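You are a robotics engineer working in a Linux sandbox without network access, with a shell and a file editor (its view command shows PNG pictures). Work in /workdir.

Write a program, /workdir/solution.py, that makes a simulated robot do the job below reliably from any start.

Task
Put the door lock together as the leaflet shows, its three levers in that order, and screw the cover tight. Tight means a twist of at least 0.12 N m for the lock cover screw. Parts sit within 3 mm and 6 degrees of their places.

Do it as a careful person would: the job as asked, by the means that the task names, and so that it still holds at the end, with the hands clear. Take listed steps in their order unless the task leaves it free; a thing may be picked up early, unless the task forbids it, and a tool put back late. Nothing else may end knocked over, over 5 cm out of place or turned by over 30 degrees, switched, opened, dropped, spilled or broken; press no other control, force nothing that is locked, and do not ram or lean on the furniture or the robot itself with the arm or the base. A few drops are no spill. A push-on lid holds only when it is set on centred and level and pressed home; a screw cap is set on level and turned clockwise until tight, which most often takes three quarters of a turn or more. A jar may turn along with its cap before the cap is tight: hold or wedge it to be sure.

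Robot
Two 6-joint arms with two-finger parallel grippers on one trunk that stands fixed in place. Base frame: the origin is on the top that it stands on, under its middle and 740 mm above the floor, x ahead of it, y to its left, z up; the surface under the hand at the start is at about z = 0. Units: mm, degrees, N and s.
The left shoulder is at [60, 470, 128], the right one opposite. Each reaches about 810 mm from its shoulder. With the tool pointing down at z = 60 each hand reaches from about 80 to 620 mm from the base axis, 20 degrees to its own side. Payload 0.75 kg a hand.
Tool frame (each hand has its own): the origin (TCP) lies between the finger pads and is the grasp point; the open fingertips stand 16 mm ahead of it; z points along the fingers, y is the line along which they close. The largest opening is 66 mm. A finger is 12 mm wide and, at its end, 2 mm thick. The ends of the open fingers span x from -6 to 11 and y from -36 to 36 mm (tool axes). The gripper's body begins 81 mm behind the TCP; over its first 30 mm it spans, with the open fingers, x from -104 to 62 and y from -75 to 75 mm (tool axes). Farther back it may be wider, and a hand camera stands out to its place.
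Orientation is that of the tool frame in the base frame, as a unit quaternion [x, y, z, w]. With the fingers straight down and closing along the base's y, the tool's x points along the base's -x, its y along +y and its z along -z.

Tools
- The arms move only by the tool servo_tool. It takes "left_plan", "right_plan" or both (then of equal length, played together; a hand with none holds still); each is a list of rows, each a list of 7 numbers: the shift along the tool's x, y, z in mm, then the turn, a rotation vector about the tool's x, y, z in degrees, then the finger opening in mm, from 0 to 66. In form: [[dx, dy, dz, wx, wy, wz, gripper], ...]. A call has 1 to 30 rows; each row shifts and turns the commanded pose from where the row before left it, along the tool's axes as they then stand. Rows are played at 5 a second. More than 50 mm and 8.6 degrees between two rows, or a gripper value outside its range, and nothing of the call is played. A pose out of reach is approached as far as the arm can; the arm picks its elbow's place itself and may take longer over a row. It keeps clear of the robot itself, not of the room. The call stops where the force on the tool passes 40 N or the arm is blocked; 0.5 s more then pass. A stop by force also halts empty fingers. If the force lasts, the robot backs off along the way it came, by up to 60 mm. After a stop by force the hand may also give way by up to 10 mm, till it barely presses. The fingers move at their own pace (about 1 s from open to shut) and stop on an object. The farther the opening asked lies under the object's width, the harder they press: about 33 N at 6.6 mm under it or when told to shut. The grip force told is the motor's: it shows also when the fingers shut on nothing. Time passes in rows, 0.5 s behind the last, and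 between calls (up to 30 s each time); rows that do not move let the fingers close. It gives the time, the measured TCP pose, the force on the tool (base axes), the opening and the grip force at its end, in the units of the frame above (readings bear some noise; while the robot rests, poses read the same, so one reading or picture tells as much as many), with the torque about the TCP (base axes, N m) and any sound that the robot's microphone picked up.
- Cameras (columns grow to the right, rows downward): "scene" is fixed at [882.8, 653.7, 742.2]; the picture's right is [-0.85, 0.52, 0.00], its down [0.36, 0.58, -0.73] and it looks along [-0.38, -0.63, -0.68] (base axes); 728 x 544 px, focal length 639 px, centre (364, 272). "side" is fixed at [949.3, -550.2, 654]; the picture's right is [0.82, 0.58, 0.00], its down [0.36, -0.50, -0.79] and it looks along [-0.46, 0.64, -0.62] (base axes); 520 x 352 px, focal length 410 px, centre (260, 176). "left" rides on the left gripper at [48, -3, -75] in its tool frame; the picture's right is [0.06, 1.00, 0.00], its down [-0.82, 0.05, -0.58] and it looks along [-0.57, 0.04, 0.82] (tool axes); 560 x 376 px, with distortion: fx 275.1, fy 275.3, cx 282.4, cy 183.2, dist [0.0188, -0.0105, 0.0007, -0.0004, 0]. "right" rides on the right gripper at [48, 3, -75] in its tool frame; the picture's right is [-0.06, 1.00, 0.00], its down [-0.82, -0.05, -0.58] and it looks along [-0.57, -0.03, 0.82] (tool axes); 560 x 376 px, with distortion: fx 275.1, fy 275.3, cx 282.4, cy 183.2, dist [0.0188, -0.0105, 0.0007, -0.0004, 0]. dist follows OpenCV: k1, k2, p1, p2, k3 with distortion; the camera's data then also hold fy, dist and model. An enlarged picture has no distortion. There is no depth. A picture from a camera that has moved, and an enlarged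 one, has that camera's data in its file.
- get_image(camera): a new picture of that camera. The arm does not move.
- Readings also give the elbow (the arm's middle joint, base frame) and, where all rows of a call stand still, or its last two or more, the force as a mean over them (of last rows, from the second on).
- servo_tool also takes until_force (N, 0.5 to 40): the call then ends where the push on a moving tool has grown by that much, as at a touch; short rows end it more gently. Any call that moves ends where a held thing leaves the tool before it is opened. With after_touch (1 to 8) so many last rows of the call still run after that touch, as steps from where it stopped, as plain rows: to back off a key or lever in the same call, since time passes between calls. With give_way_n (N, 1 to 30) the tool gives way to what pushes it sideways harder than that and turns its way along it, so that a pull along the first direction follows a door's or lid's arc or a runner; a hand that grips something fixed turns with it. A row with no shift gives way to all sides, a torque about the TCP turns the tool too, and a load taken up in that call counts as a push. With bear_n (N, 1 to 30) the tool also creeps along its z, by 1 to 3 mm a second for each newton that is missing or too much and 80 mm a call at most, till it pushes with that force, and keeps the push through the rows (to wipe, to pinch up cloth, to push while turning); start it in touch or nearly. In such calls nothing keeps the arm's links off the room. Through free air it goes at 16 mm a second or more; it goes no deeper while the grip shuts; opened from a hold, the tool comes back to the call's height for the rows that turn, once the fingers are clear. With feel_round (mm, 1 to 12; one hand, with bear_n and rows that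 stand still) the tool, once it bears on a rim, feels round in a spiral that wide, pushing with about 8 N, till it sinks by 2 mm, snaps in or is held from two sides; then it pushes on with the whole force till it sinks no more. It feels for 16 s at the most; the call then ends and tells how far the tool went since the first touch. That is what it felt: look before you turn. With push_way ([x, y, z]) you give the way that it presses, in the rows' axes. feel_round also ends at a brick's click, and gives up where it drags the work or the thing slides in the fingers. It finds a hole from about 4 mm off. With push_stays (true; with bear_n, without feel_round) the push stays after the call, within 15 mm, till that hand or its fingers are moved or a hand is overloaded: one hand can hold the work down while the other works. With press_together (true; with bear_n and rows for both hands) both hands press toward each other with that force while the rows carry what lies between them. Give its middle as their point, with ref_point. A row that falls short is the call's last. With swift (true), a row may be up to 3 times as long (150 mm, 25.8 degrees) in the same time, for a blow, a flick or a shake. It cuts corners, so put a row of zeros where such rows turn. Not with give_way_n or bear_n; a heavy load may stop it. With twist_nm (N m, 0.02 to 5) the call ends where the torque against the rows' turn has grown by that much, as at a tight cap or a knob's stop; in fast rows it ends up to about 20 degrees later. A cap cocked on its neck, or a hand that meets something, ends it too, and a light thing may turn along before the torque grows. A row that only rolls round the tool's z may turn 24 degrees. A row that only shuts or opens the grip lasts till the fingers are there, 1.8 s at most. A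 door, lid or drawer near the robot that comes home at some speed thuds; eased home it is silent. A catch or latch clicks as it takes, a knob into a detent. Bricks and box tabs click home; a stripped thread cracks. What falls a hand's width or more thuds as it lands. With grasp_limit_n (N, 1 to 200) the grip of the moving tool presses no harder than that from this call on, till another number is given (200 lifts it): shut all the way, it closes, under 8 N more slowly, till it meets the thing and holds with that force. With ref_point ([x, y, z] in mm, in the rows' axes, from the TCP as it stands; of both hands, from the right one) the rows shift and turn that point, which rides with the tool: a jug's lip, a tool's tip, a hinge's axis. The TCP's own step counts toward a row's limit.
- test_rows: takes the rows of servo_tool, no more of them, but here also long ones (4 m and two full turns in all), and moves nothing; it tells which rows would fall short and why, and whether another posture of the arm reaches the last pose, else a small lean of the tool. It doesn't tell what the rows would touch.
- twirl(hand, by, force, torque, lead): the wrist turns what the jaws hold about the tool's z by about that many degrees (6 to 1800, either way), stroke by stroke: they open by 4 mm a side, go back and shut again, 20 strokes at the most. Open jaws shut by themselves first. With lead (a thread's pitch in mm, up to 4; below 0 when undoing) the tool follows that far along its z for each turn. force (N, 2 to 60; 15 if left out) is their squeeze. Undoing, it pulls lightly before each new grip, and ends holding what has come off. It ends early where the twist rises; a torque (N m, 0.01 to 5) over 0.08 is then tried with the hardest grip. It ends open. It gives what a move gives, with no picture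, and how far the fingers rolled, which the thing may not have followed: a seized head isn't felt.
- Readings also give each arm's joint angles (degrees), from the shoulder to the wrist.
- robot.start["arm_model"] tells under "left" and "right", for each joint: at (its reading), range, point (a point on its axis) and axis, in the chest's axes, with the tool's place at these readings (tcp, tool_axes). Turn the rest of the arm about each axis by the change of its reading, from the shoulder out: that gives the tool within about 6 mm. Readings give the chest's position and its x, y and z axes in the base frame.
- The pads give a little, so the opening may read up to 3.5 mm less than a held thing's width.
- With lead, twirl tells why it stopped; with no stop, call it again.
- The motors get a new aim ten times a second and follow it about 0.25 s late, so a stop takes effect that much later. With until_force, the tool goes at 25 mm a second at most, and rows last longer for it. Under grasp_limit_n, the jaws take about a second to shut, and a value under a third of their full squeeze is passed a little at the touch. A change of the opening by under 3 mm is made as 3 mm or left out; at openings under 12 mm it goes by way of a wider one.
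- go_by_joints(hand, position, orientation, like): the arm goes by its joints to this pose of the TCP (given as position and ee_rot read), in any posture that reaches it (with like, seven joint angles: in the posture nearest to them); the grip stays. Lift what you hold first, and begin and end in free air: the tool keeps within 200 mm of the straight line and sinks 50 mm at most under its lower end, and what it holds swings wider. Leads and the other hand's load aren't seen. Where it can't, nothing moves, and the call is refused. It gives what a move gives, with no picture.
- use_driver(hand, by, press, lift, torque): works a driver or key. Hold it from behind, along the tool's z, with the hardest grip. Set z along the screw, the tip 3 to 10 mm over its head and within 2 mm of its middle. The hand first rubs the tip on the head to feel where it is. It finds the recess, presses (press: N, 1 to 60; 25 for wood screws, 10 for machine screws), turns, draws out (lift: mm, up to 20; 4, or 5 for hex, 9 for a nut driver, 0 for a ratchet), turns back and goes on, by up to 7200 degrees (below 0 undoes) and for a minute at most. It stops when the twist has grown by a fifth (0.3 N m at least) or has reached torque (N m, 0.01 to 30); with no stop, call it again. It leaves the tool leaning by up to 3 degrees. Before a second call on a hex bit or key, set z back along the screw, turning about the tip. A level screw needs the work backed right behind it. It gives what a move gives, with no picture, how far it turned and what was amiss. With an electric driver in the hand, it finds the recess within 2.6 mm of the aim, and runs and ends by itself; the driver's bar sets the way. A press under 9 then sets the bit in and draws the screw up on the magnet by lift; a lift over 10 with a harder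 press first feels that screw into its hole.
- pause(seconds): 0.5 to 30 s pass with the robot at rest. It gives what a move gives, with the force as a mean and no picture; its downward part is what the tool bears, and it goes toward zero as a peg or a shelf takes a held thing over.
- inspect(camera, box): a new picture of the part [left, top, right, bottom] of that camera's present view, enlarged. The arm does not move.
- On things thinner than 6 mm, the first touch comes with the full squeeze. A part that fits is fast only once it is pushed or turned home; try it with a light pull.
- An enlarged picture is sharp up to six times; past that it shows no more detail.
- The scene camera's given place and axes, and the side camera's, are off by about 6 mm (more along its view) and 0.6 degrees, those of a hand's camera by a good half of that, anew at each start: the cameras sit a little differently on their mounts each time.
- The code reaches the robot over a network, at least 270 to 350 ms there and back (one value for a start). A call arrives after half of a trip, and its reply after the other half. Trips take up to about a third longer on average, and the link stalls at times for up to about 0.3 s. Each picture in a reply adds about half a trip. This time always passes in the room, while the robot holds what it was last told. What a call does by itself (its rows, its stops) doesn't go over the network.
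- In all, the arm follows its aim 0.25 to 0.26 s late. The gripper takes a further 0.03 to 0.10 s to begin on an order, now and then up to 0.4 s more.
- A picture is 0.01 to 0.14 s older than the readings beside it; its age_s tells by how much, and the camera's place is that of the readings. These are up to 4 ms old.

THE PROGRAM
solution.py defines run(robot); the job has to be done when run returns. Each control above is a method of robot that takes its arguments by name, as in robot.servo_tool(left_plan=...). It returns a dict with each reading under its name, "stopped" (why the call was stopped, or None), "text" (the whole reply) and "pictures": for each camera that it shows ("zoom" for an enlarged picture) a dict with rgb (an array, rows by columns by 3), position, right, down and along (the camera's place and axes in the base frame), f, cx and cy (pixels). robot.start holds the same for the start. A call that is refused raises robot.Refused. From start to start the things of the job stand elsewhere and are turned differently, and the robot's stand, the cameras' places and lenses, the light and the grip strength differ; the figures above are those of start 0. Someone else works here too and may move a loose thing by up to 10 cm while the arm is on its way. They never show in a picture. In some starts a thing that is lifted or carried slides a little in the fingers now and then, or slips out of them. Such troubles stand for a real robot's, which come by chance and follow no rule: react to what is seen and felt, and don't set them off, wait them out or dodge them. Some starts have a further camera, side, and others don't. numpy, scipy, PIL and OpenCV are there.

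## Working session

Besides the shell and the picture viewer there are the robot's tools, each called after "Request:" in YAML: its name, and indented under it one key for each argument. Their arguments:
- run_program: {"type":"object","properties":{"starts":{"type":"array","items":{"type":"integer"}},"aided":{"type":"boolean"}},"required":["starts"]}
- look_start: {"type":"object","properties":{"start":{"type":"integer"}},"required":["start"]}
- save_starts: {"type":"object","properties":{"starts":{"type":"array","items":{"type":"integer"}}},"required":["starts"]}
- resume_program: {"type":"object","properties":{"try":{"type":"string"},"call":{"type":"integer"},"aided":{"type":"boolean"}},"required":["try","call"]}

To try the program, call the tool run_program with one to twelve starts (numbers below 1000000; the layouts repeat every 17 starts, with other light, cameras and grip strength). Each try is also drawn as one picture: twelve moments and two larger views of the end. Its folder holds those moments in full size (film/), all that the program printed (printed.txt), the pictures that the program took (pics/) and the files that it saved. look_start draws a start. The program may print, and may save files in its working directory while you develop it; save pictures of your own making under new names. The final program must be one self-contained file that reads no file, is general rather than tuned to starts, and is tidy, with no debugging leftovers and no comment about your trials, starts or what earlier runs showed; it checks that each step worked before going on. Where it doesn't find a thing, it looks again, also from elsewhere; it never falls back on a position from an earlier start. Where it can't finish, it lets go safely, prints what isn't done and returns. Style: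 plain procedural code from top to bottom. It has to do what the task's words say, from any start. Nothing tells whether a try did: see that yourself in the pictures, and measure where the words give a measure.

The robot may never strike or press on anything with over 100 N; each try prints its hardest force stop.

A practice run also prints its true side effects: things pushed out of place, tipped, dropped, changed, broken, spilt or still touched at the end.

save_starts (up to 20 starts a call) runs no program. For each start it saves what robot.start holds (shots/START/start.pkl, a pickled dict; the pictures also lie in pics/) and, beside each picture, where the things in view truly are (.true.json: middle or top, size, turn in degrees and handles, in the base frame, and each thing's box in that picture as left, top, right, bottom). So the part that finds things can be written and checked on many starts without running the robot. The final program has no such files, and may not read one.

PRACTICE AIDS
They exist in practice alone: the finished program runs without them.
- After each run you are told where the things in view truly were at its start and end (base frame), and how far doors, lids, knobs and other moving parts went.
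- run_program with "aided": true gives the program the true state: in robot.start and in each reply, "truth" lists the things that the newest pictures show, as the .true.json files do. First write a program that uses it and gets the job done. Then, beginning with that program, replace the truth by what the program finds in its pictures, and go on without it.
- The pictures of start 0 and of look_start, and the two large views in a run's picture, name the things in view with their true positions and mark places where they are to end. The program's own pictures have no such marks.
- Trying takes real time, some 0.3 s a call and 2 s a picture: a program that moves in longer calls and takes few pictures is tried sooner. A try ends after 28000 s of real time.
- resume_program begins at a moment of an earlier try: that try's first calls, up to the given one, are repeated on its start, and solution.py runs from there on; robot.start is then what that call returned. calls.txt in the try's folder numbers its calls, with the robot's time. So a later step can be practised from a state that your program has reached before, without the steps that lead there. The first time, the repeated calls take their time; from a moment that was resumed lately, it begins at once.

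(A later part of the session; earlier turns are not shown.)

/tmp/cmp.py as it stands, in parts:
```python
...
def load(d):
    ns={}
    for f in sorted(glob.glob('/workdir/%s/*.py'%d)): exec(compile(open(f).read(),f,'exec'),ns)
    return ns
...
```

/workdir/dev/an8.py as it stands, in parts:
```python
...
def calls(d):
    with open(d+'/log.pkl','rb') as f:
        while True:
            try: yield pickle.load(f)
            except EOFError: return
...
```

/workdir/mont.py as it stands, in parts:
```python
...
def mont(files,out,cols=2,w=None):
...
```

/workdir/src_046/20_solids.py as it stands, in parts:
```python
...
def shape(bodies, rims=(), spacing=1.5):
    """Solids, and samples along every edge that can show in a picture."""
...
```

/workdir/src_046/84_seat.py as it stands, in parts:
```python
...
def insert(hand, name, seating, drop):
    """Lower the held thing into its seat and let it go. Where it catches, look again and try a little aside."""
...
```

View /tmp/m.png

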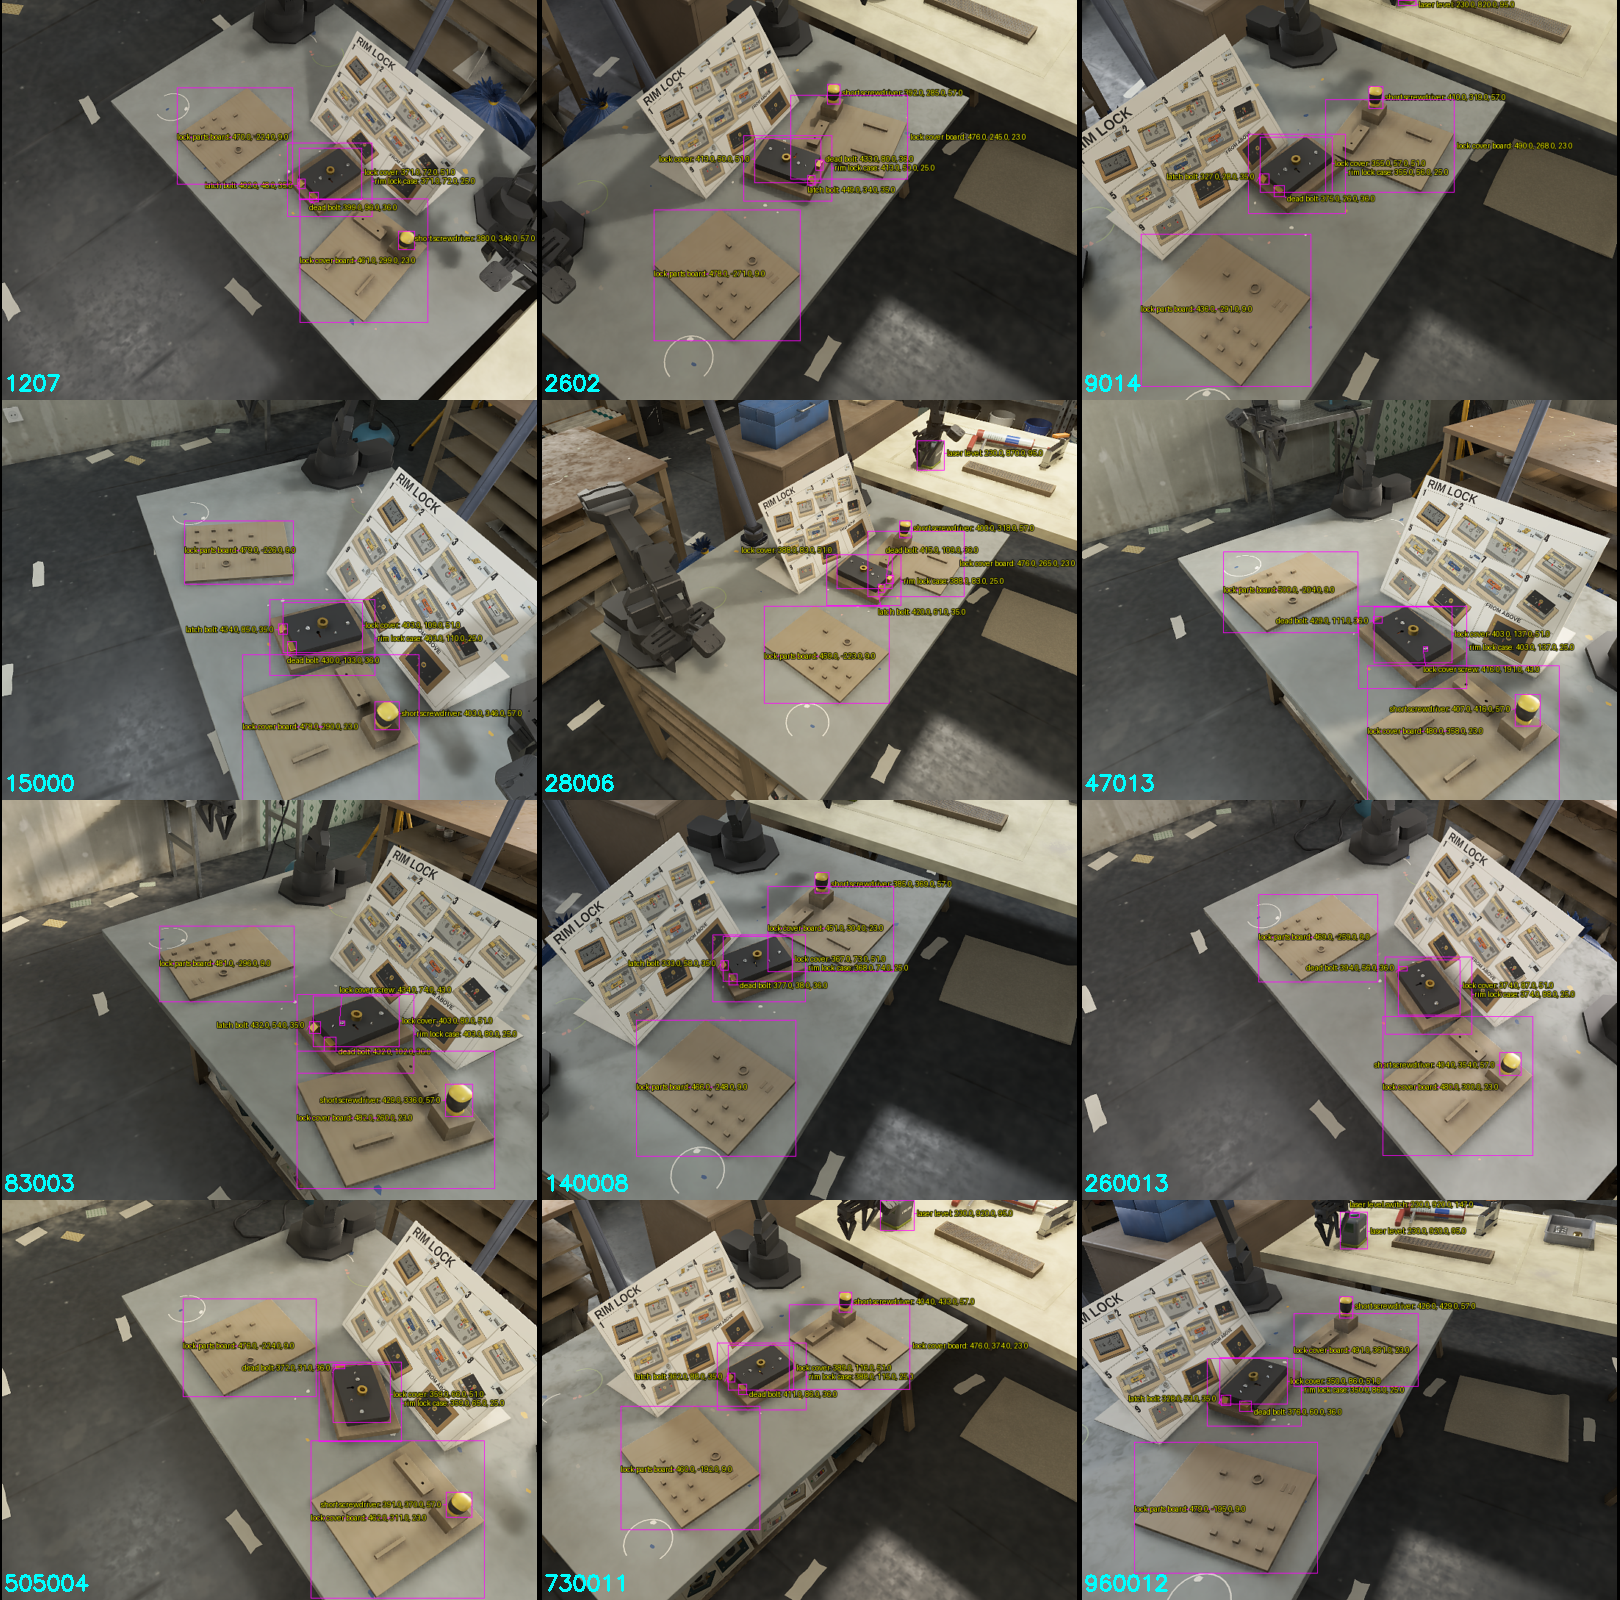

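```bash
cd /workdir && cmp solution.py solution_046.py && echo same && ls && cat /tmp/c.py && cat dev/upics.py
```

```text
same
__pycache__
case_ba.pkl
dev
ex
leaf.py
m1.png
m2.png
m3.png
mont.py
pics
plotlay.py
runs
shots
solution.py
solution_039.py
solution_042.py
solution_046.py
src
src_028
src_029
src_033
src_035
src_036
src_036b
src_037
src_039
src_040
src_041
src_046
start0
import sys,glob,os,json,numpy as np,cv2
from PIL import Image
sys.path.insert(0,'/workdir'); from mont import mont
def tile(f,t):
    im=np.array(Image.open(f).convert('RGB')); s=min(266/im.shape[1],190/im.shape[0]); im=cv2.resize(im,None,fx=s,fy=s,interpolation=cv2.INTER_AREA)
    c=np.zeros((190,266,3),np.uint8); c[:im.shape[0],:im.shape[1]]=(255*(im[:190,:266]/255.)**.8); cv2.putText(c,t,(3,14),0,.5,(0,255,255),1); return c
out=[]
for d in sorted(glob.glob('/workdir/runs/046_*'),key=lambda d:int(d.split('start')[1])):
    F=sorted(glob.glob(d+'/pics/*_zoom.png'),key=lambda f:int(os.path.basename(f).split('_')[0])); J=[json.load(open(f[:-3]+'json')) for f in F]
    hand=[j['position'][0]<800 and j['position'][2]<560 for j in J]; last=None
    for k,f in enumerate(F):
        if hand[k] and k>len(F)*.4 and J[k]['position'][2]>200 and J[k]['along'][2]<-.8:
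            h=cv2.cvtColor(np.array(Image.open(f).convert('RGB').reduce(4)),cv2.COLOR_RGB2HSV)
            if ((h[...,0]>4)&(h[...,0]<14)&(h[...,1]>150)&(h[...,2]>110)).mean()>.05: last=k
    fixed=[k for k in range(len(F)) if not hand[k]]
    n=d.split('start')[1]
    out+=[tile(F[last-4],n+' inside'),tile(F[last-1],n+' spring'),tile(F[fixed[-1]],n+' cover')]
mont(out,'/tmp/m.png',6,266)
"""Contact sheet of an unaided run's pictures: RUN t0 t1 [hand|all] [max]"""
import sys,json,glob,os,numpy as np,cv2
from PIL import Image
sys.path.insert(0,'/workdir'); from mont import mont
run,t0,t1=sys.argv[1],float(sys.argv[2]),float(sys.argv[3]); which=sys.argv[4] if len(sys.argv)>4 else 'hand'; mx=int(sys.argv[5]) if len(sys.argv)>5 else 30
T=[(float(l.split()[1]),int(l.split()[0])) for l in open(f'/workdir/runs/{run}/calls.txt') if 'inspect' in l]
out=[]
for (t,n),f in zip(T,sorted(glob.glob(f'/workdir/runs/{run}/pics/*_zoom.png'),key=lambda f:int(os.path.basename(f).split('_')[0]))):
    if not t0<=t<=t1: continue
    j=json.load(open(f[:-3]+'json'))
    if which=='hand' and j['position'][2]>600: continue
    im=np.array(Image.open(f).convert('RGB')); s=min(320/im.shape[1],230/im.shape[0]); im=cv2.resize(im,None,fx=s,fy=s,interpolation=cv2.INTER_AREA)
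    c=np.zeros((230,320,3),np.uint8); c[:im.shape[0],:im.shape[1]]=im[:230,:320]
    cv2.putText(c,'%d %.0fs'%(n,t),(3,14),0,.5,(255,255,0),1); out.append(c)
print(len(out)); k=max(1,-(-len(out)//mx)); mont(out[::k],'/tmp/m.png',5,320)
```

```bash
cd /workdir && ls -d */046_* 046_* 2>/dev/null; find . -maxdepth 3 -name "046_*" | head -20
```

```text
runs/046_start1207
runs/046_start140008
runs/046_start15000
runs/046_start260013
runs/046_start2602
runs/046_start28006
runs/046_start47013
runs/046_start505004
runs/046_start730011
runs/046_start83003
runs/046_start9014
runs/046_start960012
./runs/046_start140008
./runs/046_start9014
./runs/046_start47013
./runs/046_start1207
./runs/046_start2602
./runs/046_start83003
./runs/046_start28006
./runs/046_start960012
./runs/046_start15000
./runs/046_start505004
./runs/046_start260013
./runs/046_start730011
```

```bash
cd /workdir && grep -n "^def " solution.py | tail -80 && sed -n '/^def run/,$p' solution.py
```

```text
1621:def survey():
1656:def pinches(points, spins, width, depths, leans=range(-50, 51, 10), cost=0.0):
1663:def around(axis, step=15):
1667:def table_of(rows):
1735:def pegged(T, across):
1742:def rough_grips(name):
1759:def slant(T):
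1767:def relief(points):
1778:def body_room(T):
1788:def effort(hand, T):
1794:def seatings(name):
1800:def around_seat(name):
1806:def drop_for(name, seating, grip, width):
1817:def tightness(free, wanted=2.5):
1822:def seatable(name):
1839:def fits_between(name, pose, width):
1847:def backed(T, mm):
1852:def grip_room(name, at, pose, width, scene):
1867:def best_grip(hand, name, grips, later, at=None):
1880:def seat_costs(hand, name):
1888:def miss(name, why):
1893:def insist(camera, name, least, astray=np.zeros(6)):
1897:def reach_for(hand, name, grip):
1923:def grasp(hand, name, grip):
1930:def pick(hand, name, grip):
1945:def check_load(hand, name):
1953:def let_go(hand, width, onto=None):
1980:def gaps_on_bench(points, bodies):
1990:def free_spot(hand, name):
2003:def on_bench(name, attitude):
2008:def footing(name, attitude, spot):
2017:def spot_costs(hand, name, spot, attitude, grips, widths):
2026:def put_costs(hand, name, spot, later, grips, widths):
2040:def detour_costs(hand, name, spot, later):
2046:def put_plan(hand, name, spot, later):
2064:def put_down(hand, name, T):
2074:def rake(hand, name):
2110:def seat_plan(hand, name, options):
2120:def look_at_seat(hand, name):
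2140:def look_from_afar(name, base):
2150:def sink(hand, goal, beyond):
2161:def offsets_for(name):
2171:def insert(hand, name, seating, drop):
2197:def nearest_seat(name):
2204:def seat_error(name):
2212:def judge(name):
2223:def seated(name):
2227:def review(hand, name):
2243:def carried(cells, points):
2248:def span_costs(hand, cells, tips, costs):
2257:def work_costs(hand, names, cells):
2275:def bench_room(cells):
2285:def case_route(hand, names):
2319:def slide_case(step, pivot):
2327:def case_grip(hand, handle, route):
2338:def drag_case(hand, handle, grip, route):
2372:def bring_case(hand, names):
2397:def hole_of(screw, height=0.0):
2402:def standing(screw):
2407:def over_hole(hand, screw, height, roll, tool):
2415:def free_rolls(hand, screw, tool):
2427:def turn_wrist(hand, degrees):
2431:def run_down(hand, screw):
2465:def engage(hand, screw, roll):
2482:def draw_out(hand):
2495:def drive(hand, screw):
2516:def hand_for(name):
2523:def choose_grip(hand, name, spot):
2533:def shift_about(hand, name, fumbles):
2548:def bring_in(hand, name):
2575:def fit_part(name):
2596:def check_inside(parts):
2610:def fit_screw(name):
2621:def stow_driver():
2635:def tighten_screws():
2653:def recover():
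2667:def set_aside(hand, name):
2684:def withdraw():
2691:def persist(step, *arguments, tries=20, seconds=1200):
2710:def run(robot):
def run_down(hand, screw):
    """Spin a screw that stands in its hole down to the cover with the fingertips."""
    def goal(height):
        return over_hole(hand, screw, height, first, pinch)
    pinch, left = shift(-2.5, 0, 0) @ DOWN, standing(screw) / LEAD * 360 + 60
    make_way_for(hand)
    first, last = free_rolls(hand, screw, pinch)
    travel(hand, goal(30), 18)
    insist(hand, "cover", 0.42, adrift("cover", 2, 2))
    glide(hand, goal(13), 8)
    settle(hand, goal(12), 1.5, 2)
    while left > 0:
        insist(hand, "cover", 0.42)
        unloaded, low = bias[hand], goal(max(0.9, standing(screw) - 1.5))
        settle(hand, low, 0.9, 0.7, 1, 12)
        if not (near(tip(hand), low, 2.6, 4) and 6 < set_fingers(hand, 0) < 10.5):
            break
        if standing(screw) > 4.3:
            # Until the thread has taken, a hand that drifted up would draw the screw out.
            glide(hand, shift(0, 0, -1) @ tip(hand), free=False)
        stroke = min(first - last, left + 30)
        sunk, left = np.clip(standing(screw), 0, LEAD * stroke / 370), left - 0.97 * stroke
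        believe(screw, shift(*SEATS[screw][:2, 3], HOME + standing(screw) - sunk), (0.2, 0.2, 1, 1, 1, 1), on="case")
        loosen("case", (2.5, 2.5, 0, 0, 0, 1.5))
        turn_wrist(hand, stroke)
        set_fingers(hand, 17)
        # Fingertips that rubbed on the cover would walk off and catch on the head.
        bias[hand] = unloaded
        glide(hand, shift(0, 0, 5) @ tip(hand), 6, free=False)
        turn_wrist(hand, -stroke)
    let_go(hand, 17)
    review(hand, screw)


def engage(hand, screw, roll):
    """Set the driver's tip into the recess of the screw's head."""
    def goal(height):
        return over_hole(hand, screw, standing(screw) + 4.1 + height, roll, state["driver"])
    travel(hand, goal(24))
    for height in (12, 3, 3, 3, 3):
        check_load(hand, "driver")
        insist(hand, "cover", 0.42, adrift("cover", 1, 1))
        look_from_afar("driver", "cover")
        settle(hand, goal(height), 1, 1.5, 0.8)
        if height == 3:
            if settle(hand, goal(-0.8), 1, 0.9, 1, 6, free=False):
                return
            glide(hand, goal(7), 5, free=False)
    raise Trouble("the driver does not find the recess of the %s" % screw)


def draw_out(hand):
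    """Ease the twist off the driver and lift it; a tip that still binds would take the case along."""
    relax(hand)
    start = place("driver")
    for back in (3, 6, 1, 9):
        eased = start @ rz(back) @ inv(state["driver"])
        glide(hand, eased, 5, free=False)
        pull = -glide(hand, shift(0, 0, 7) @ eased, 3, free=False)[hand + "_contact_force"][2]
        if pull < 8 and gap(eased, tip(hand))[2] > 3:
            break
    glide(hand, shift(0, 0, 24) @ eased, 5, free=False)


def drive(hand, screw):
    """Press the driver into the screw's head and turn it in small steps. Gives the twist that it then bears."""
    call_witness(hand, hole_of(screw))
    first, last = free_rolls(hand, screw, state["driver"])
    first, twists = min(first, last + 220), [0.0]
    engage(hand, screw, first)
    for down, degrees in [(2.4, 0)] * 3 + [(0, 8)] * ((first - last) // 8):
        off = (hole_of(screw) - place("driver")[:3, 3])[:2]
        if norm(off) > 9 or np.mean(twists[-2:]) > 0.28 or min(twists[-5:]) > TWIST:
            break
        turned = state["driver"] @ rz(-degrees) @ inv(state["driver"])
        aim = shift(*0.7 * off, -down) @ links(hand, command[hand])[2] @ turned
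        twists.append(-tip(hand)[:3, 2] @ send(hand, [solve(hand, aim)])[hand + "_wrist_torque"])
    loosen("case", (2, 2, 0, 0, 0, 3))
    draw_out(hand)
    return np.mean(twists[-2:])


# ---------------------------------------------------------------- the job


def hand_for(name):
    """The hand that is to fit a thing."""
    if name not in state:
        return "left" if name in ("cover", "driver", *SCREWS) else "right"
    return nearer_hand((2 * place(name) + place("case"))[:3, 3] / 3)


def choose_grip(hand, name, spot):
    """The best grip on a thing, and what each grip would cost from the next time that it is put down."""
    plans = [seat_costs(hand, name)]
    grip = best_grip(hand, name, GRIPS[name], plans[0])
    while grip["cost"] > len(plans) * TOLL + 1.5 and len(plans) < 4:
        plans.append(detour_costs(hand, name, spot, plans[-1]))
        grip = best_grip(hand, name, GRIPS[name], plans[-1])
    return grip, plans[-2:][0]


def shift_about(hand, name, fumbles):
    """Get a thing that offers no proper grip to lie better: take the case away from it, pinch it anyhow, or rake it."""
    T = place(name)
    beside = apart(MODELS[name], T, MODELS["case"], place("case"), 50) < 50 and not over("case", T[:3, 3])
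    if beside and name not in now["hemmed"]:
        now["fumbles"][name] = fumbles
        return now["hemmed"].add(name)
    grip = dict(best_grip(hand, name, rough_grips(name), 0), least=0.8)
    if grip["cost"] == np.inf or fumbles % 2:
        now["fumbles"][name] = 0
        rake(hand, name)
    pick(hand, name, grip)
    set_aside(hand, name)


def bring_in(hand, name):
    """Pick a thing up and seat it; where no grip serves for both, put it down so that it lies better."""
    look_over(place(name)[:3, 3], hand=hand)
    look_at_furniture(hand, place(name)[:3, 3], 40)
    examine(hand, name)
    if judge(name):
        return
    spot, fumbles = free_spot(hand, name), now["fumbles"].get(name, 0)
    grip, later = choose_grip(hand, name, spot)
    now["fumbles"][name] = fumbles + 1
    if grip["cost"] == np.inf or fumbles % 4 > 1:
        return shift_about(hand, name, fumbles)
    pick(hand, name, grip)
    cost, seating, drop = seat_plan(hand, name, seatings(name))
    detour, T = put_plan(hand, name, spot, later) if cost > TOLL else (np.inf, None)
    if detour < cost:
        put_down(hand, name, T)
    elif cost == np.inf:
        raise Trouble("the %s cannot be seated as it lies in the fingers" % name)
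    else:
        now["shaken"] = True
        insert(hand, name, seating, drop)
        review(hand, name)
        # The parts are looked over again after a mishap, and before the cover hides them.
        now["shaken"] = not seated(name) or name == LEVERS[-1]


def fit_part(name):
    """Have a part in its seat, after all that go in before it. Tells whether it has been seen there."""
    locate("case")
    locate(name)
    if seated(name):
        return True
    turn, inside = PARTS.index(name), over("case", place(name)[:3, 3])
    # A lever or the cover that lies askew on the others hides them.
    earlier = PARTS[:turn] if turn < (4 if inside else 8) else []
    if not all(map(fit_part, earlier)):
        return False
    # A part that is in the case already is put right where the case stands, if a hand can reach its seat there.
    reach, hand = min((seat_costs(hand, name).min() if inside else np.inf, hand) for hand in HANDS)
    if reach > 8:
        hand = hand_for(name)
        bring_case(hand, [name] if inside else [part for part in PARTS[min(turn, 8):] if hand_for(part) == hand])
    if not now["shaken"] or check_inside(earlier):
        bring_in(hand, name)
    return seated(name)


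def check_inside(parts):
    """Whether these parts, as far as nothing holds them down, are seen to be still in their seats."""
    doubtful = parts[:3] + parts[3:][-1:]
    for distance, lean in ((230, 0), (170, 32)):
        if doubtful:
            hand = look_over(place("case")[:3, 3] + 30 * UP, distance, lean)
            insist(hand, "case", 0.42, adrift("case", 2, 2))
            doubtful = [name for name in doubtful
                        if not (look_at(hand, name, 0.42, adrift(name, 1, 3)) and judge(name))]
    now["missed"].update({name: place(name)[:3, 3] for name in doubtful})
    now["shaken"] = False
    return not doubtful


def fit_screw(name):
    """Stand a screw in its hole and run it down. Tells whether its head has been seen on the cover."""
    if not (fit_part("cover") and fit_part(name)):
        return False
    if standing(name) > 0.5:
        hand = hand_for("driver")
        bring_case(hand, SCREWS)
        run_down(hand, name)
    return seated(name) and standing(name) < 0.5


def stow_driver():
    """Have the driver stand in its block."""
    if "driver" in now["missed"]:
        now["missed"]["tool board"] = place("tool board")[:3, 3]
        locate("tool board")
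        block = (place("tool board") @ SEATS["driver"])[:3, 3]
        if find_in_seat("driver", look_over(block + 50 * UP), block):
            del now["missed"]["driver"]
    locate("driver")
    if not seated("driver"):
        bring_in(nearer_hand(place("driver")[:3, 3]), "driver")
    return seated("driver")


def tighten_screws():
    """Fetch the driver, give each screw its twist and put the driver back."""
    if not (all(map(fit_screw, SCREWS)) and stow_driver()):
        return False
    hand = hand_for("driver")
    bring_case(hand, SCREWS)
    make_way_for(hand)
    grip = best_grip(hand, "driver", GRIPS["driver"], FROM_BEHIND)
    if grip["cost"] == np.inf:
        miss("driver", "offers the %s hand no grip" % hand)
    pick(hand, "driver", grip)
    for screw in SCREWS * 4:
        if screw not in now["tight"] and drive(hand, screw) >= TWIST:
            now["tight"].add(screw)
    recover()
    return len(now["tight"]) == len(SCREWS)


def recover():
    """Set down what a hand still holds and bring both hands clear."""
    for hand in HANDS:
        load = load_of(hand)
        if load and width_of(hand) < 0.5:
            now["missed"][load] = place(load)[:3, 3]
            forget(load)
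        elif load:
            glide(hand, shift(0, 0, max(75 - corners_of(load)[:, 2].min(), 0)) @ tip(hand), 8, free=False)
            set_aside(hand, load)
        if not load_of(hand) and room(gripper(width_of(hand)), tip(hand), surroundings()) < 15:
            let_go(hand, max(width_of(hand) + 6, opening[hand]))


def set_aside(hand, name):
    """Put the driver into its block if it will go, and anything else down on a free spot as best the hand can."""
    if name == "driver" and now["fumbles"].get(name, 0) < 3:
        now["fumbles"][name] = now["fumbles"].get(name, 0) + 1
        locate("tool board")
        if seat_plan(hand, name, SEATS[name][None])[0] < np.inf:
            now["witnesses"].discard(other_hand(hand))
            insert(hand, name, SEATS[name], 0)
            return review(hand, name)
    spot = free_spot(hand, name)
    T = put_plan(hand, name, spot, np.zeros(len(GRIPS[name][0])))[1]
    if T is None:
        T = spot @ on_bench(name, frame(place(name)[:3, :3]))
        T = shift(0, 0, max(2 - apply(T @ inv(state[name]), gripper(width_of(hand))["corners"])[:, 2].min(), 0)) @ T
    put_down(hand, name, T)


def withdraw():
    """Bring both hands clear of the work."""
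    for hand in HANDS:
        park(hand)
    return True


def persist(step, *arguments, tries=20, seconds=1200):
    """Repeat a step until it tells that its work is done. Gives None then, else the reason for its failure."""
    reason, end = "it did not come right", now["reading"]["time_s"] + seconds
    while tries and now["reading"]["time_s"] < end:
        tries -= 1
        try:
            recover()
            if step(*arguments):
                return None
        except Exception as trouble:
            reason = trouble
    return reason


STEPS = [("finding the parts", survey), *[("fitting the " + name, fit_part, name) for name in PARTS[:8]],
         *[("fitting the " + name, fit_screw, name) for name in SCREWS],
         ("tightening the screws", tighten_screws), ("putting the driver back", stow_driver)]


def run(robot):
    wake(robot)
    for k, (_, step, *arguments) in enumerate(STEPS):
        reason = persist(step, *arguments)
        if reason:
            print("Not done: %s (%s)." % ("; ".join(title for title, *_ in STEPS[k:]), reason))
            break
    if persist(withdraw, tries=4):
        print("Not done: bringing the hands clear.")
```

```bash
cd /workdir && ls runs/046_start15000 && head -c 1500 runs/046_start15000/calls.txt && for d in runs/046_*; do echo $d $(wc -l < $d/calls.txt) $(ls $d/pics/*_zoom.png | wc -l) $(grep -ci "thud" $d/calls.txt) $(grep -ci "left the\|leaves\|slip" $d/calls.txt); done
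```

```text
calls.txt
film
film.png
pics
printed.txt
solution.py
1 3.5 s servo_tool
2 4.6 s servo_tool
3 4.9 s inspect
4 8.3 s servo_tool
5 8.6 s inspect
6 10.3 s servo_tool
7 14.8 s servo_tool
8 15.9 s servo_tool
9 16.3 s inspect
10 19.7 s servo_tool
11 20.0 s inspect
12 21.8 s servo_tool
13 22.2 s inspect
14 22.7 s inspect
15 23.7 s inspect
16 24.8 s inspect
17 25.7 s inspect
18 26.7 s inspect
19 27.8 s inspect
20 28.7 s inspect
21 29.4 s inspect
22 30.3 s inspect
23 31.1 s inspect
24 31.9 s inspect
25 32.8 s inspect
26 33.6 s inspect
27 34.5 s inspect
28 35.1 s inspect
29 35.9 s inspect
30 36.6 s inspect
31 37.4 s inspect
32 38.2 s inspect
33 39.1 s inspect
34 39.9 s inspect
35 40.5 s inspect
36 41.3 s inspect
37 42.1 s inspect
38 42.9 s inspect
39 43.7 s inspect
40 44.6 s inspect
41 45.5 s inspect
42 46.5 s inspect
43 47.0 s inspect
44 47.7 s inspect
45 48.3 s inspect
46 49.0 s inspect
47 49.5 s inspect
48 50.3 s inspect
49 50.9 s inspect
50 51.7 s inspect
51 52.4 s inspect
52 53.2 s inspect
53 54.0 s inspect
54 54.8 s inspect
55 55.5 s inspect
56 56.3 s inspect
57 62.5 s inspect
58 63.0 s inspect
59 63.7 s inspect
60 64.3 s inspect
61 65.1 s inspect
62 65.8 s inspect
63 66.7 s inspect
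64 67.6 s inspect
65 68.7 s inspect
66 69.8 s inspect
67 70.9 s inspect
68 71.9 s inspect
69 73.0 s inspect
70 74.0 s inspect
71 75.1 s inspect
72 76.2 s inspect
73 76.7 s inspect
74 77.6 s inspect
75 78.1 s inspect
76 79.0 s inspect
77 84.8 s servo_tool
78 85.3 s inspect
79 88.0 s servo_tool
80 88.3 s inspect
81 92.3 s servo_tool
82 97.4 s servo_tool
83runs/046_start1207 968 352 0 0
runs/046_start140008 1077 395 0 0
runs/046_start15000 1228 490 0 0
runs/046_start260013 923 350 0 0
runs/046_start2602 1022 359 0 0
runs/046_start28006 1011 379 0 0
runs/046_start47013 951 335 0 0
runs/046_start505004 1001 393 0 0
runs/046_start730011 1088 383 0 0
runs/046_start83003 890 327 0 0
runs/046_start9014 1065 416 0 0
runs/046_start960012 947 364 0 0
```

```bash
cd /workdir && cmp solution.py solution_046.py && cat > /tmp/c.py <<'E'
import sys,glob,os,json,numpy as np,cv2,pickle
from PIL import Image
res={}
for d in sorted(glob.glob('/workdir/runs/046_*'),key=lambda d:int(d.split('start')[1])):
    T=[(float(l.split()[1]),int(l.split()[0])) for l in open(d+'/calls.txt') if 'inspect' in l]
    F=sorted(glob.glob(d+'/pics/*_zoom.png'),key=lambda f:int(os.path.basename(f).split('_')[0])); J=[json.load(open(f[:-3]+'json')) for f in F]
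    rows=[]
    for (t,n),f,j in zip(T,F,J):
        h=cv2.cvtColor(np.array(Image.open(f).convert('RGB').reduce(4)),cv2.COLOR_RGB2HSV)
        o=((h[...,0]>3)&(h[...,0]<16)&(h[...,1]>110)&(h[...,2]>80)).mean()
        rows.append((t,n,f,j['position'],j['along'],o))
    res[d.split('start')[1]]=rows
    print(d,len(T),len(F))
pickle.dump(res,open('/tmp/rows.pkl','wb'))
E
python /tmp/c.py; sed -n '/^def review/,/^def carried/p;/^def look_over/,/^def /p' solution.py; cat mont.py
```

```text
/workdir/runs/046_start1207 352 352
/workdir/runs/046_start2602 359 359
/workdir/runs/046_start9014 416 416
/workdir/runs/046_start15000 490 490
/workdir/runs/046_start28006 379 379
/workdir/runs/046_start47013 335 335
/workdir/runs/046_start83003 327 327
/workdir/runs/046_start140008 395 395
/workdir/runs/046_start260013 350 350
/workdir/runs/046_start505004 393 393
/workdir/runs/046_start730011 383 383
/workdir/runs/046_start960012 364 364
def look_over(point, distance=230, lean=0, hand=None):
    """Bring a hand's camera, the nearer one's if none is named, over a point."""
    hand = hand or nearer_hand(point)
    make_way_for(hand)
    travel(hand, lookout(hand, point, distance, lean), None if load_of(hand) else 66)
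    return hand


def look_at_furniture(camera, point, reach):
def review(hand, name):
    """Look, with open fingers, at how a thing has come to rest on its base."""
    set_fingers(hand, 66, 4)
    if name == "cover":
        look_from_afar(name, "case")
        look_over(place(name)[:3, 3], 280, 25, hand)
    look_at(hand, BASES[name], 0.42, adrift(BASES[name], 1, 1))
    insist(hand, name, 0.42, adrift(name, 2, 5))
    if name in SCREWS or not judge(name):
        look_from_afar(name, BASES[name])
        judge(name)


# ---------------------------------------------------------------- bringing the case within a hand's reach


def carried(cells, points):
import sys, numpy as np, cv2
from PIL import Image
def mont(files,out,cols=2,w=None):
    ims=[np.array(Image.open(f).convert('RGB')) if isinstance(f,str) else f for f in files]
    W=w or max(i.shape[1] for i in ims)
    ims=[cv2.resize(i,(W,int(i.shape[0]*W/i.shape[1])),interpolation=cv2.INTER_AREA if W<i.shape[1] else cv2.INTER_CUBIC) for i in ims]
    H=max(i.shape[0] for i in ims)
    rows=(len(ims)+cols-1)//cols
    M=np.zeros((rows*H,cols*W,3),np.uint8)
    for k,i in enumerate(ims):
        M[(k//cols)*H:(k//cols)*H+i.shape[0],(k%cols)*W:(k%cols+1)*W]=i
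    Image.fromarray(M).save(out)
if __name__=='__main__':
    mont(sys.argv[4:],sys.argv[1],int(sys.argv[2]),int(sys.argv[3]) or None)
```

```bash
cd /workdir && python - <<'E'
import pickle,numpy as np
res=pickle.load(open('/tmp/rows.pkl','rb'))
for s in ('2602','15000'):
    print(s)
    for t,n,f,p,a,o in res[s]:
        if p[2]<560 and t>500 and o>.02 and p[2]>170: print(' ',t,n,np.round(p),np.round(a,2),round(o,3))
E
```

```text
2602
  519.0 354 [418.  -9. 171.] [ 0.03 -0.48 -0.87] 0.048
  519.7 355 [418.  -8. 171.] [ 0.03 -0.48 -0.87] 0.085
  689.2 459 [352. 124. 232.] [ 0.48 -0.49 -0.73] 0.029
  690.0 460 [352. 124. 232.] [ 0.48 -0.49 -0.73] 0.063
  690.8 461 [353. 124. 232.] [ 0.48 -0.49 -0.73] 0.163
  692.4 463 [353. 123. 232.] [ 0.48 -0.49 -0.73] 0.194
  903.2 591 [468.   3. 174.] [-0.22  0.49 -0.84] 0.022
  1173.0 738 [386.  46. 176.] [-0.11  0.06 -0.99] 0.024
  1203.2 768 [386.  43. 198.] [-0.1   0.05 -0.99] 0.024
  1376.9 871 [375.   4. 198.] [-0.16  0.52 -0.84] 0.02
15000
  590.4 426 [ 496. -334.  220.] [ 0.56  0.12 -0.82] 0.021
  591.0 427 [ 496. -334.  220.] [ 0.56  0.12 -0.82] 0.104
  630.3 457 [426.  22. 176.] [-0.05 -0.41 -0.91] 0.04
  630.9 458 [426.  22. 176.] [-0.05 -0.41 -0.91] 0.085
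  806.9 599 [371. 100. 182.] [ 0.28  0.24 -0.93] 0.046
  832.0 620 [366.  84. 181.] [ 0.18  0.32 -0.93] 0.052
  840.0 627 [332. 144. 215.] [ 0.52 -0.6  -0.6 ] 0.023
  840.7 628 [332. 144. 216.] [ 0.52 -0.6  -0.6 ] 0.074
  841.5 629 [332. 144. 216.] [ 0.52 -0.6  -0.6 ] 0.199
  843.0 631 [332. 144. 216.] [ 0.52 -0.6  -0.6 ] 0.112
  848.0 636 [328. 125. 181.] [ 0.56 -0.67 -0.48] 0.023
  848.6 637 [328. 125. 181.] [ 0.56 -0.67 -0.48] 0.085
  898.1 678 [383. 137. 172.] [ 0.56 -0.02 -0.83] 0.034
  917.8 695 [390. 148. 173.] [ 0.56 -0.01 -0.83] 0.035
  924.3 701 [345. 164. 245.] [ 0.4  -0.44 -0.8 ] 0.022
  924.9 702 [345. 164. 245.] [ 0.4  -0.44 -0.8 ] 0.061
  925.7 703 [345. 164. 246.] [ 0.4  -0.44 -0.8 ] 0.163
  927.4 705 [346. 164. 246.] [ 0.4  -0.45 -0.8 ] 0.142
  933.5 710 [356. 154. 213.] [ 0.48 -0.51 -0.71] 0.031
  934.1 711 [356. 154. 213.] [ 0.48 -0.51 -0.71] 0.062
  936.1 713 [356. 154. 230.] [ 0.49 -0.52 -0.71] 0.03
  936.8 714 [356. 154. 230.] [ 0.49 -0.52 -0.71] 0.056
  998.5 757 [390.  86. 170.] [ 0.69 -0.1  -0.72] 0.066
```

```bash
cd /workdir && python - <<'E'
import pickle,numpy as np,cv2,sys
from PIL import Image
sys.path.insert(0,'/workdir'); from mont import mont
res=pickle.load(open('/tmp/rows.pkl','rb'))
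def tile(f,t,W=400,H=280):
    im=np.array(Image.open(f).convert('RGB')); s=min(W/im.shape[1],H/im.shape[0]); im=cv2.resize(im,None,fx=s,fy=s,interpolation=cv2.INTER_AREA)
    c=np.zeros((H,W,3),np.uint8); c[:im.shape[0],:im.shape[1]]=(255*(im[:H,:W]/255.)**.8); cv2.putText(c,t,(3,14),0,.5,(0,255,255),1); return c
out=[]
for s,rows in res.items():
    # last cluster of at least 4 hand pictures from one high pose
    best=None
    for k in range(len(rows)-4):
        P=np.array([r[3] for r in rows[k:k+5]])
        if 205<P[0,2]<300 and np.abs(P-P[0]).max()<3 and max(r[5] for r in rows[k:k+5])>.06 and np.abs(np.array(rows[k-1][3])-P[0]).max()>3: best=k
    print(s,best and rows[best][:2])
    if best: out.append(tile(rows[best][2],'%s %.0fs'%(s,rows[best][0])))
mont(out,'/tmp/m.png',4,400)
E
```

```text
1207 (659.7, 479)
2602 (689.2, 459)
9014 (811.3, 570)
15000 (924.3, 701)
28006 (665.3, 471)
47013 (640.7, 431)
83003 (596.6, 435)
140008 (820.0, 551)
260013 (646.1, 455)
505004 (791.4, 544)
730011 (865.4, 596)
960012 (630.8, 442)
```

View /tmp/m.png

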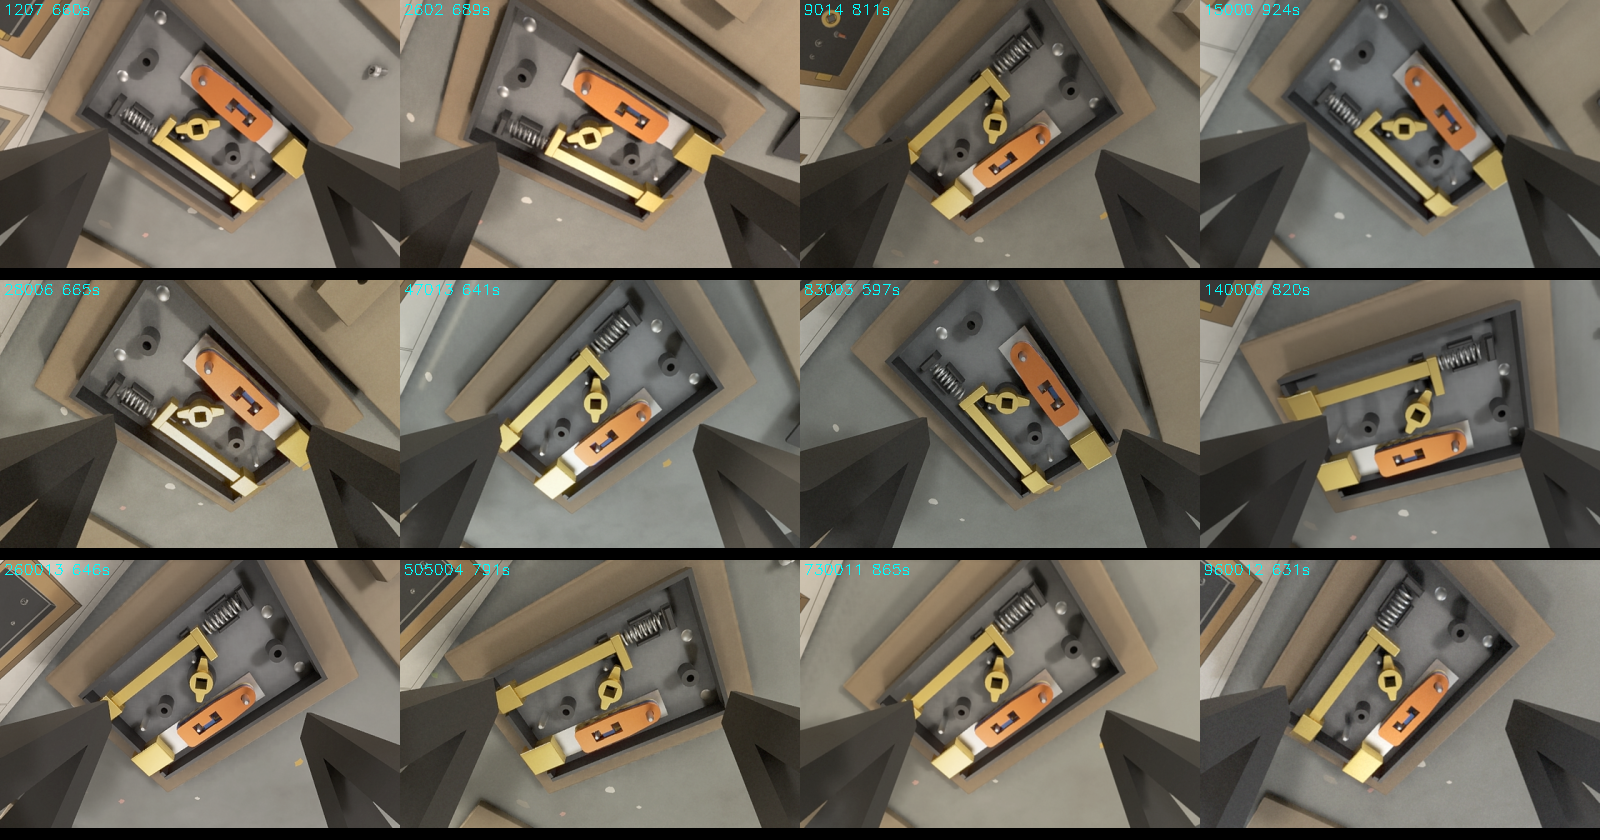

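```bash
cd /workdir && python - <<'E'
import pickle,numpy as np,cv2,sys
from PIL import Image
sys.path.insert(0,'/workdir'); from mont import mont
res=pickle.load(open('/tmp/rows.pkl','rb'))
def tile(f,t,W=266,H=200):
    im=np.array(Image.open(f).convert('RGB')); s=min(W/im.shape[1],H/im.shape[0]); im=cv2.resize(im,None,fx=s,fy=s,interpolation=cv2.INTER_AREA)
    c=np.zeros((H,W,3),np.uint8); c[:im.shape[0],:im.shape[1]]=(255*(im[:H,:W]/255.)**.7); cv2.putText(c,t,(3,14),0,.5,(0,255,255),1); return c
out=[]
for s in ('15000','47013','505004','730011'):
    rows=res[s]
    print(s,[(r[0],int(r[3][2])) for r in rows[-40:]])
    fx=[r for r in rows if r[3][2]>600][-6:]
    out+=[tile(r[2],'%s %.0fs'%(s,r[0])) for r in fx]
mont(out,'/tmp/m.png',6,266)
E
ls runs/046_start15000/film
```

```text
15000 [(1489.9, 153), (1503.1, 153), (1521.2, 152), (1534.7, 152), (1548.0, 153), (1575.0, 197), (1575.6, 198), (1576.3, 779), (1577.0, 1113), (1582.2, 210), (1584.3, 183), (1591.7, 222), (1600.3, 238), (1600.9, 238), (1601.5, 779), (1602.2, 1113), (1602.6, 205), (1608.5, 219), (1609.3, 220), (1609.9, 779), (1610.4, 1113), (1610.9, 205), (1645.3, 231), (1645.8, 231), (1646.4, 779), (1647.0, 1113), (1647.6, 223), (1654.3, 220), (1654.9, 220), (1655.5, 779), (1656.0, 1113), (1656.5, 223), (1696.5, 217), (1697.0, 217), (1699.3, 205), (1699.9, 205), (1712.8, 166), (1713.4, 166), (1720.4, 210), (1721.0, 211)]
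47013 [(1269.8, 197), (1270.5, 197), (1271.2, 687), (1272.0, 871), (1277.9, 209), (1280.1, 183), (1287.7, 223), (1297.0, 237), (1297.7, 237), (1298.4, 687), (1299.0, 871), (1299.8, 216), (1304.5, 221), (1305.2, 221), (1305.8, 687), (1306.4, 871), (1307.0, 216), (1318.1, 216), (1318.8, 216), (1319.4, 687), (1320.1, 871), (1320.7, 216), (1366.2, 236), (1366.9, 236), (1367.6, 687), (1368.2, 871), (1368.8, 274), (1373.8, 223), (1374.5, 224), (1375.1, 687), (1375.7, 871), (1376.3, 275), (1404.4, 219), (1405.1, 219), (1407.2, 205), (1407.9, 205), (1421.3, 167), (1422.0, 167), (1429.0, 210), (1429.7, 210)]
505004 [(1256.0, 144), (1276.3, 144), (1289.5, 142), (1303.0, 142), (1317.3, 142), (1339.0, 184), (1339.5, 184), (1340.1, 854), (1340.7, 1450), (1351.6, 205), (1354.8, 177), (1362.0, 221), (1377.3, 229), (1377.9, 229), (1378.4, 854), (1378.9, 1450), (1379.4, 235), (1381.4, 212), (1382.0, 212), (1382.5, 854), (1383.0, 1450), (1383.5, 235), (1415.6, 223), (1416.2, 223), (1416.7, 854), (1417.2, 1450), (1417.7, 266), (1424.7, 215), (1425.3, 215), (1425.8, 854), (1426.3, 1450), (1426.8, 266), (1455.1, 217), (1455.7, 217), (1457.7, 205), (1458.2, 205), (1478.3, 166), (1478.8, 166), (1485.5, 213), (1486.1, 213)]
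730011 [(1316.8, 148), (1336.7, 150), (1352.5, 151), (1373.1, 147), (1387.8, 149), (1410.9, 195), (1411.5, 195), (1412.1, 1077), (1412.8, 1118), (1424.0, 210), (1426.2, 178), (1438.2, 220), (1451.1, 229), (1451.7, 230), (1452.3, 1077), (1452.8, 1118), (1453.4, 213), (1455.6, 211), (1456.2, 211), (1456.8, 1077), (1457.3, 1118), (1457.8, 213), (1493.7, 221), (1494.3, 221), (1494.8, 1077), (1495.4, 1118), (1495.9, 270), (1500.2, 215), (1500.8, 215), (1501.4, 1077), (1502.0, 1118), (1502.5, 271), (1541.3, 216), (1541.9, 216), (1544.1, 201), (1544.7, 201), (1565.0, 164), (1565.7, 165), (1572.3, 211), (1572.9, 211)]
00_0s.png
01_48s.png
02_97s.png
03_180s.png
04_279s.png
05_432s.png
06_596s.png
07_779s.png
08_961s.png
09_1191s.png
10_1463s.png
11_1729s.png
```

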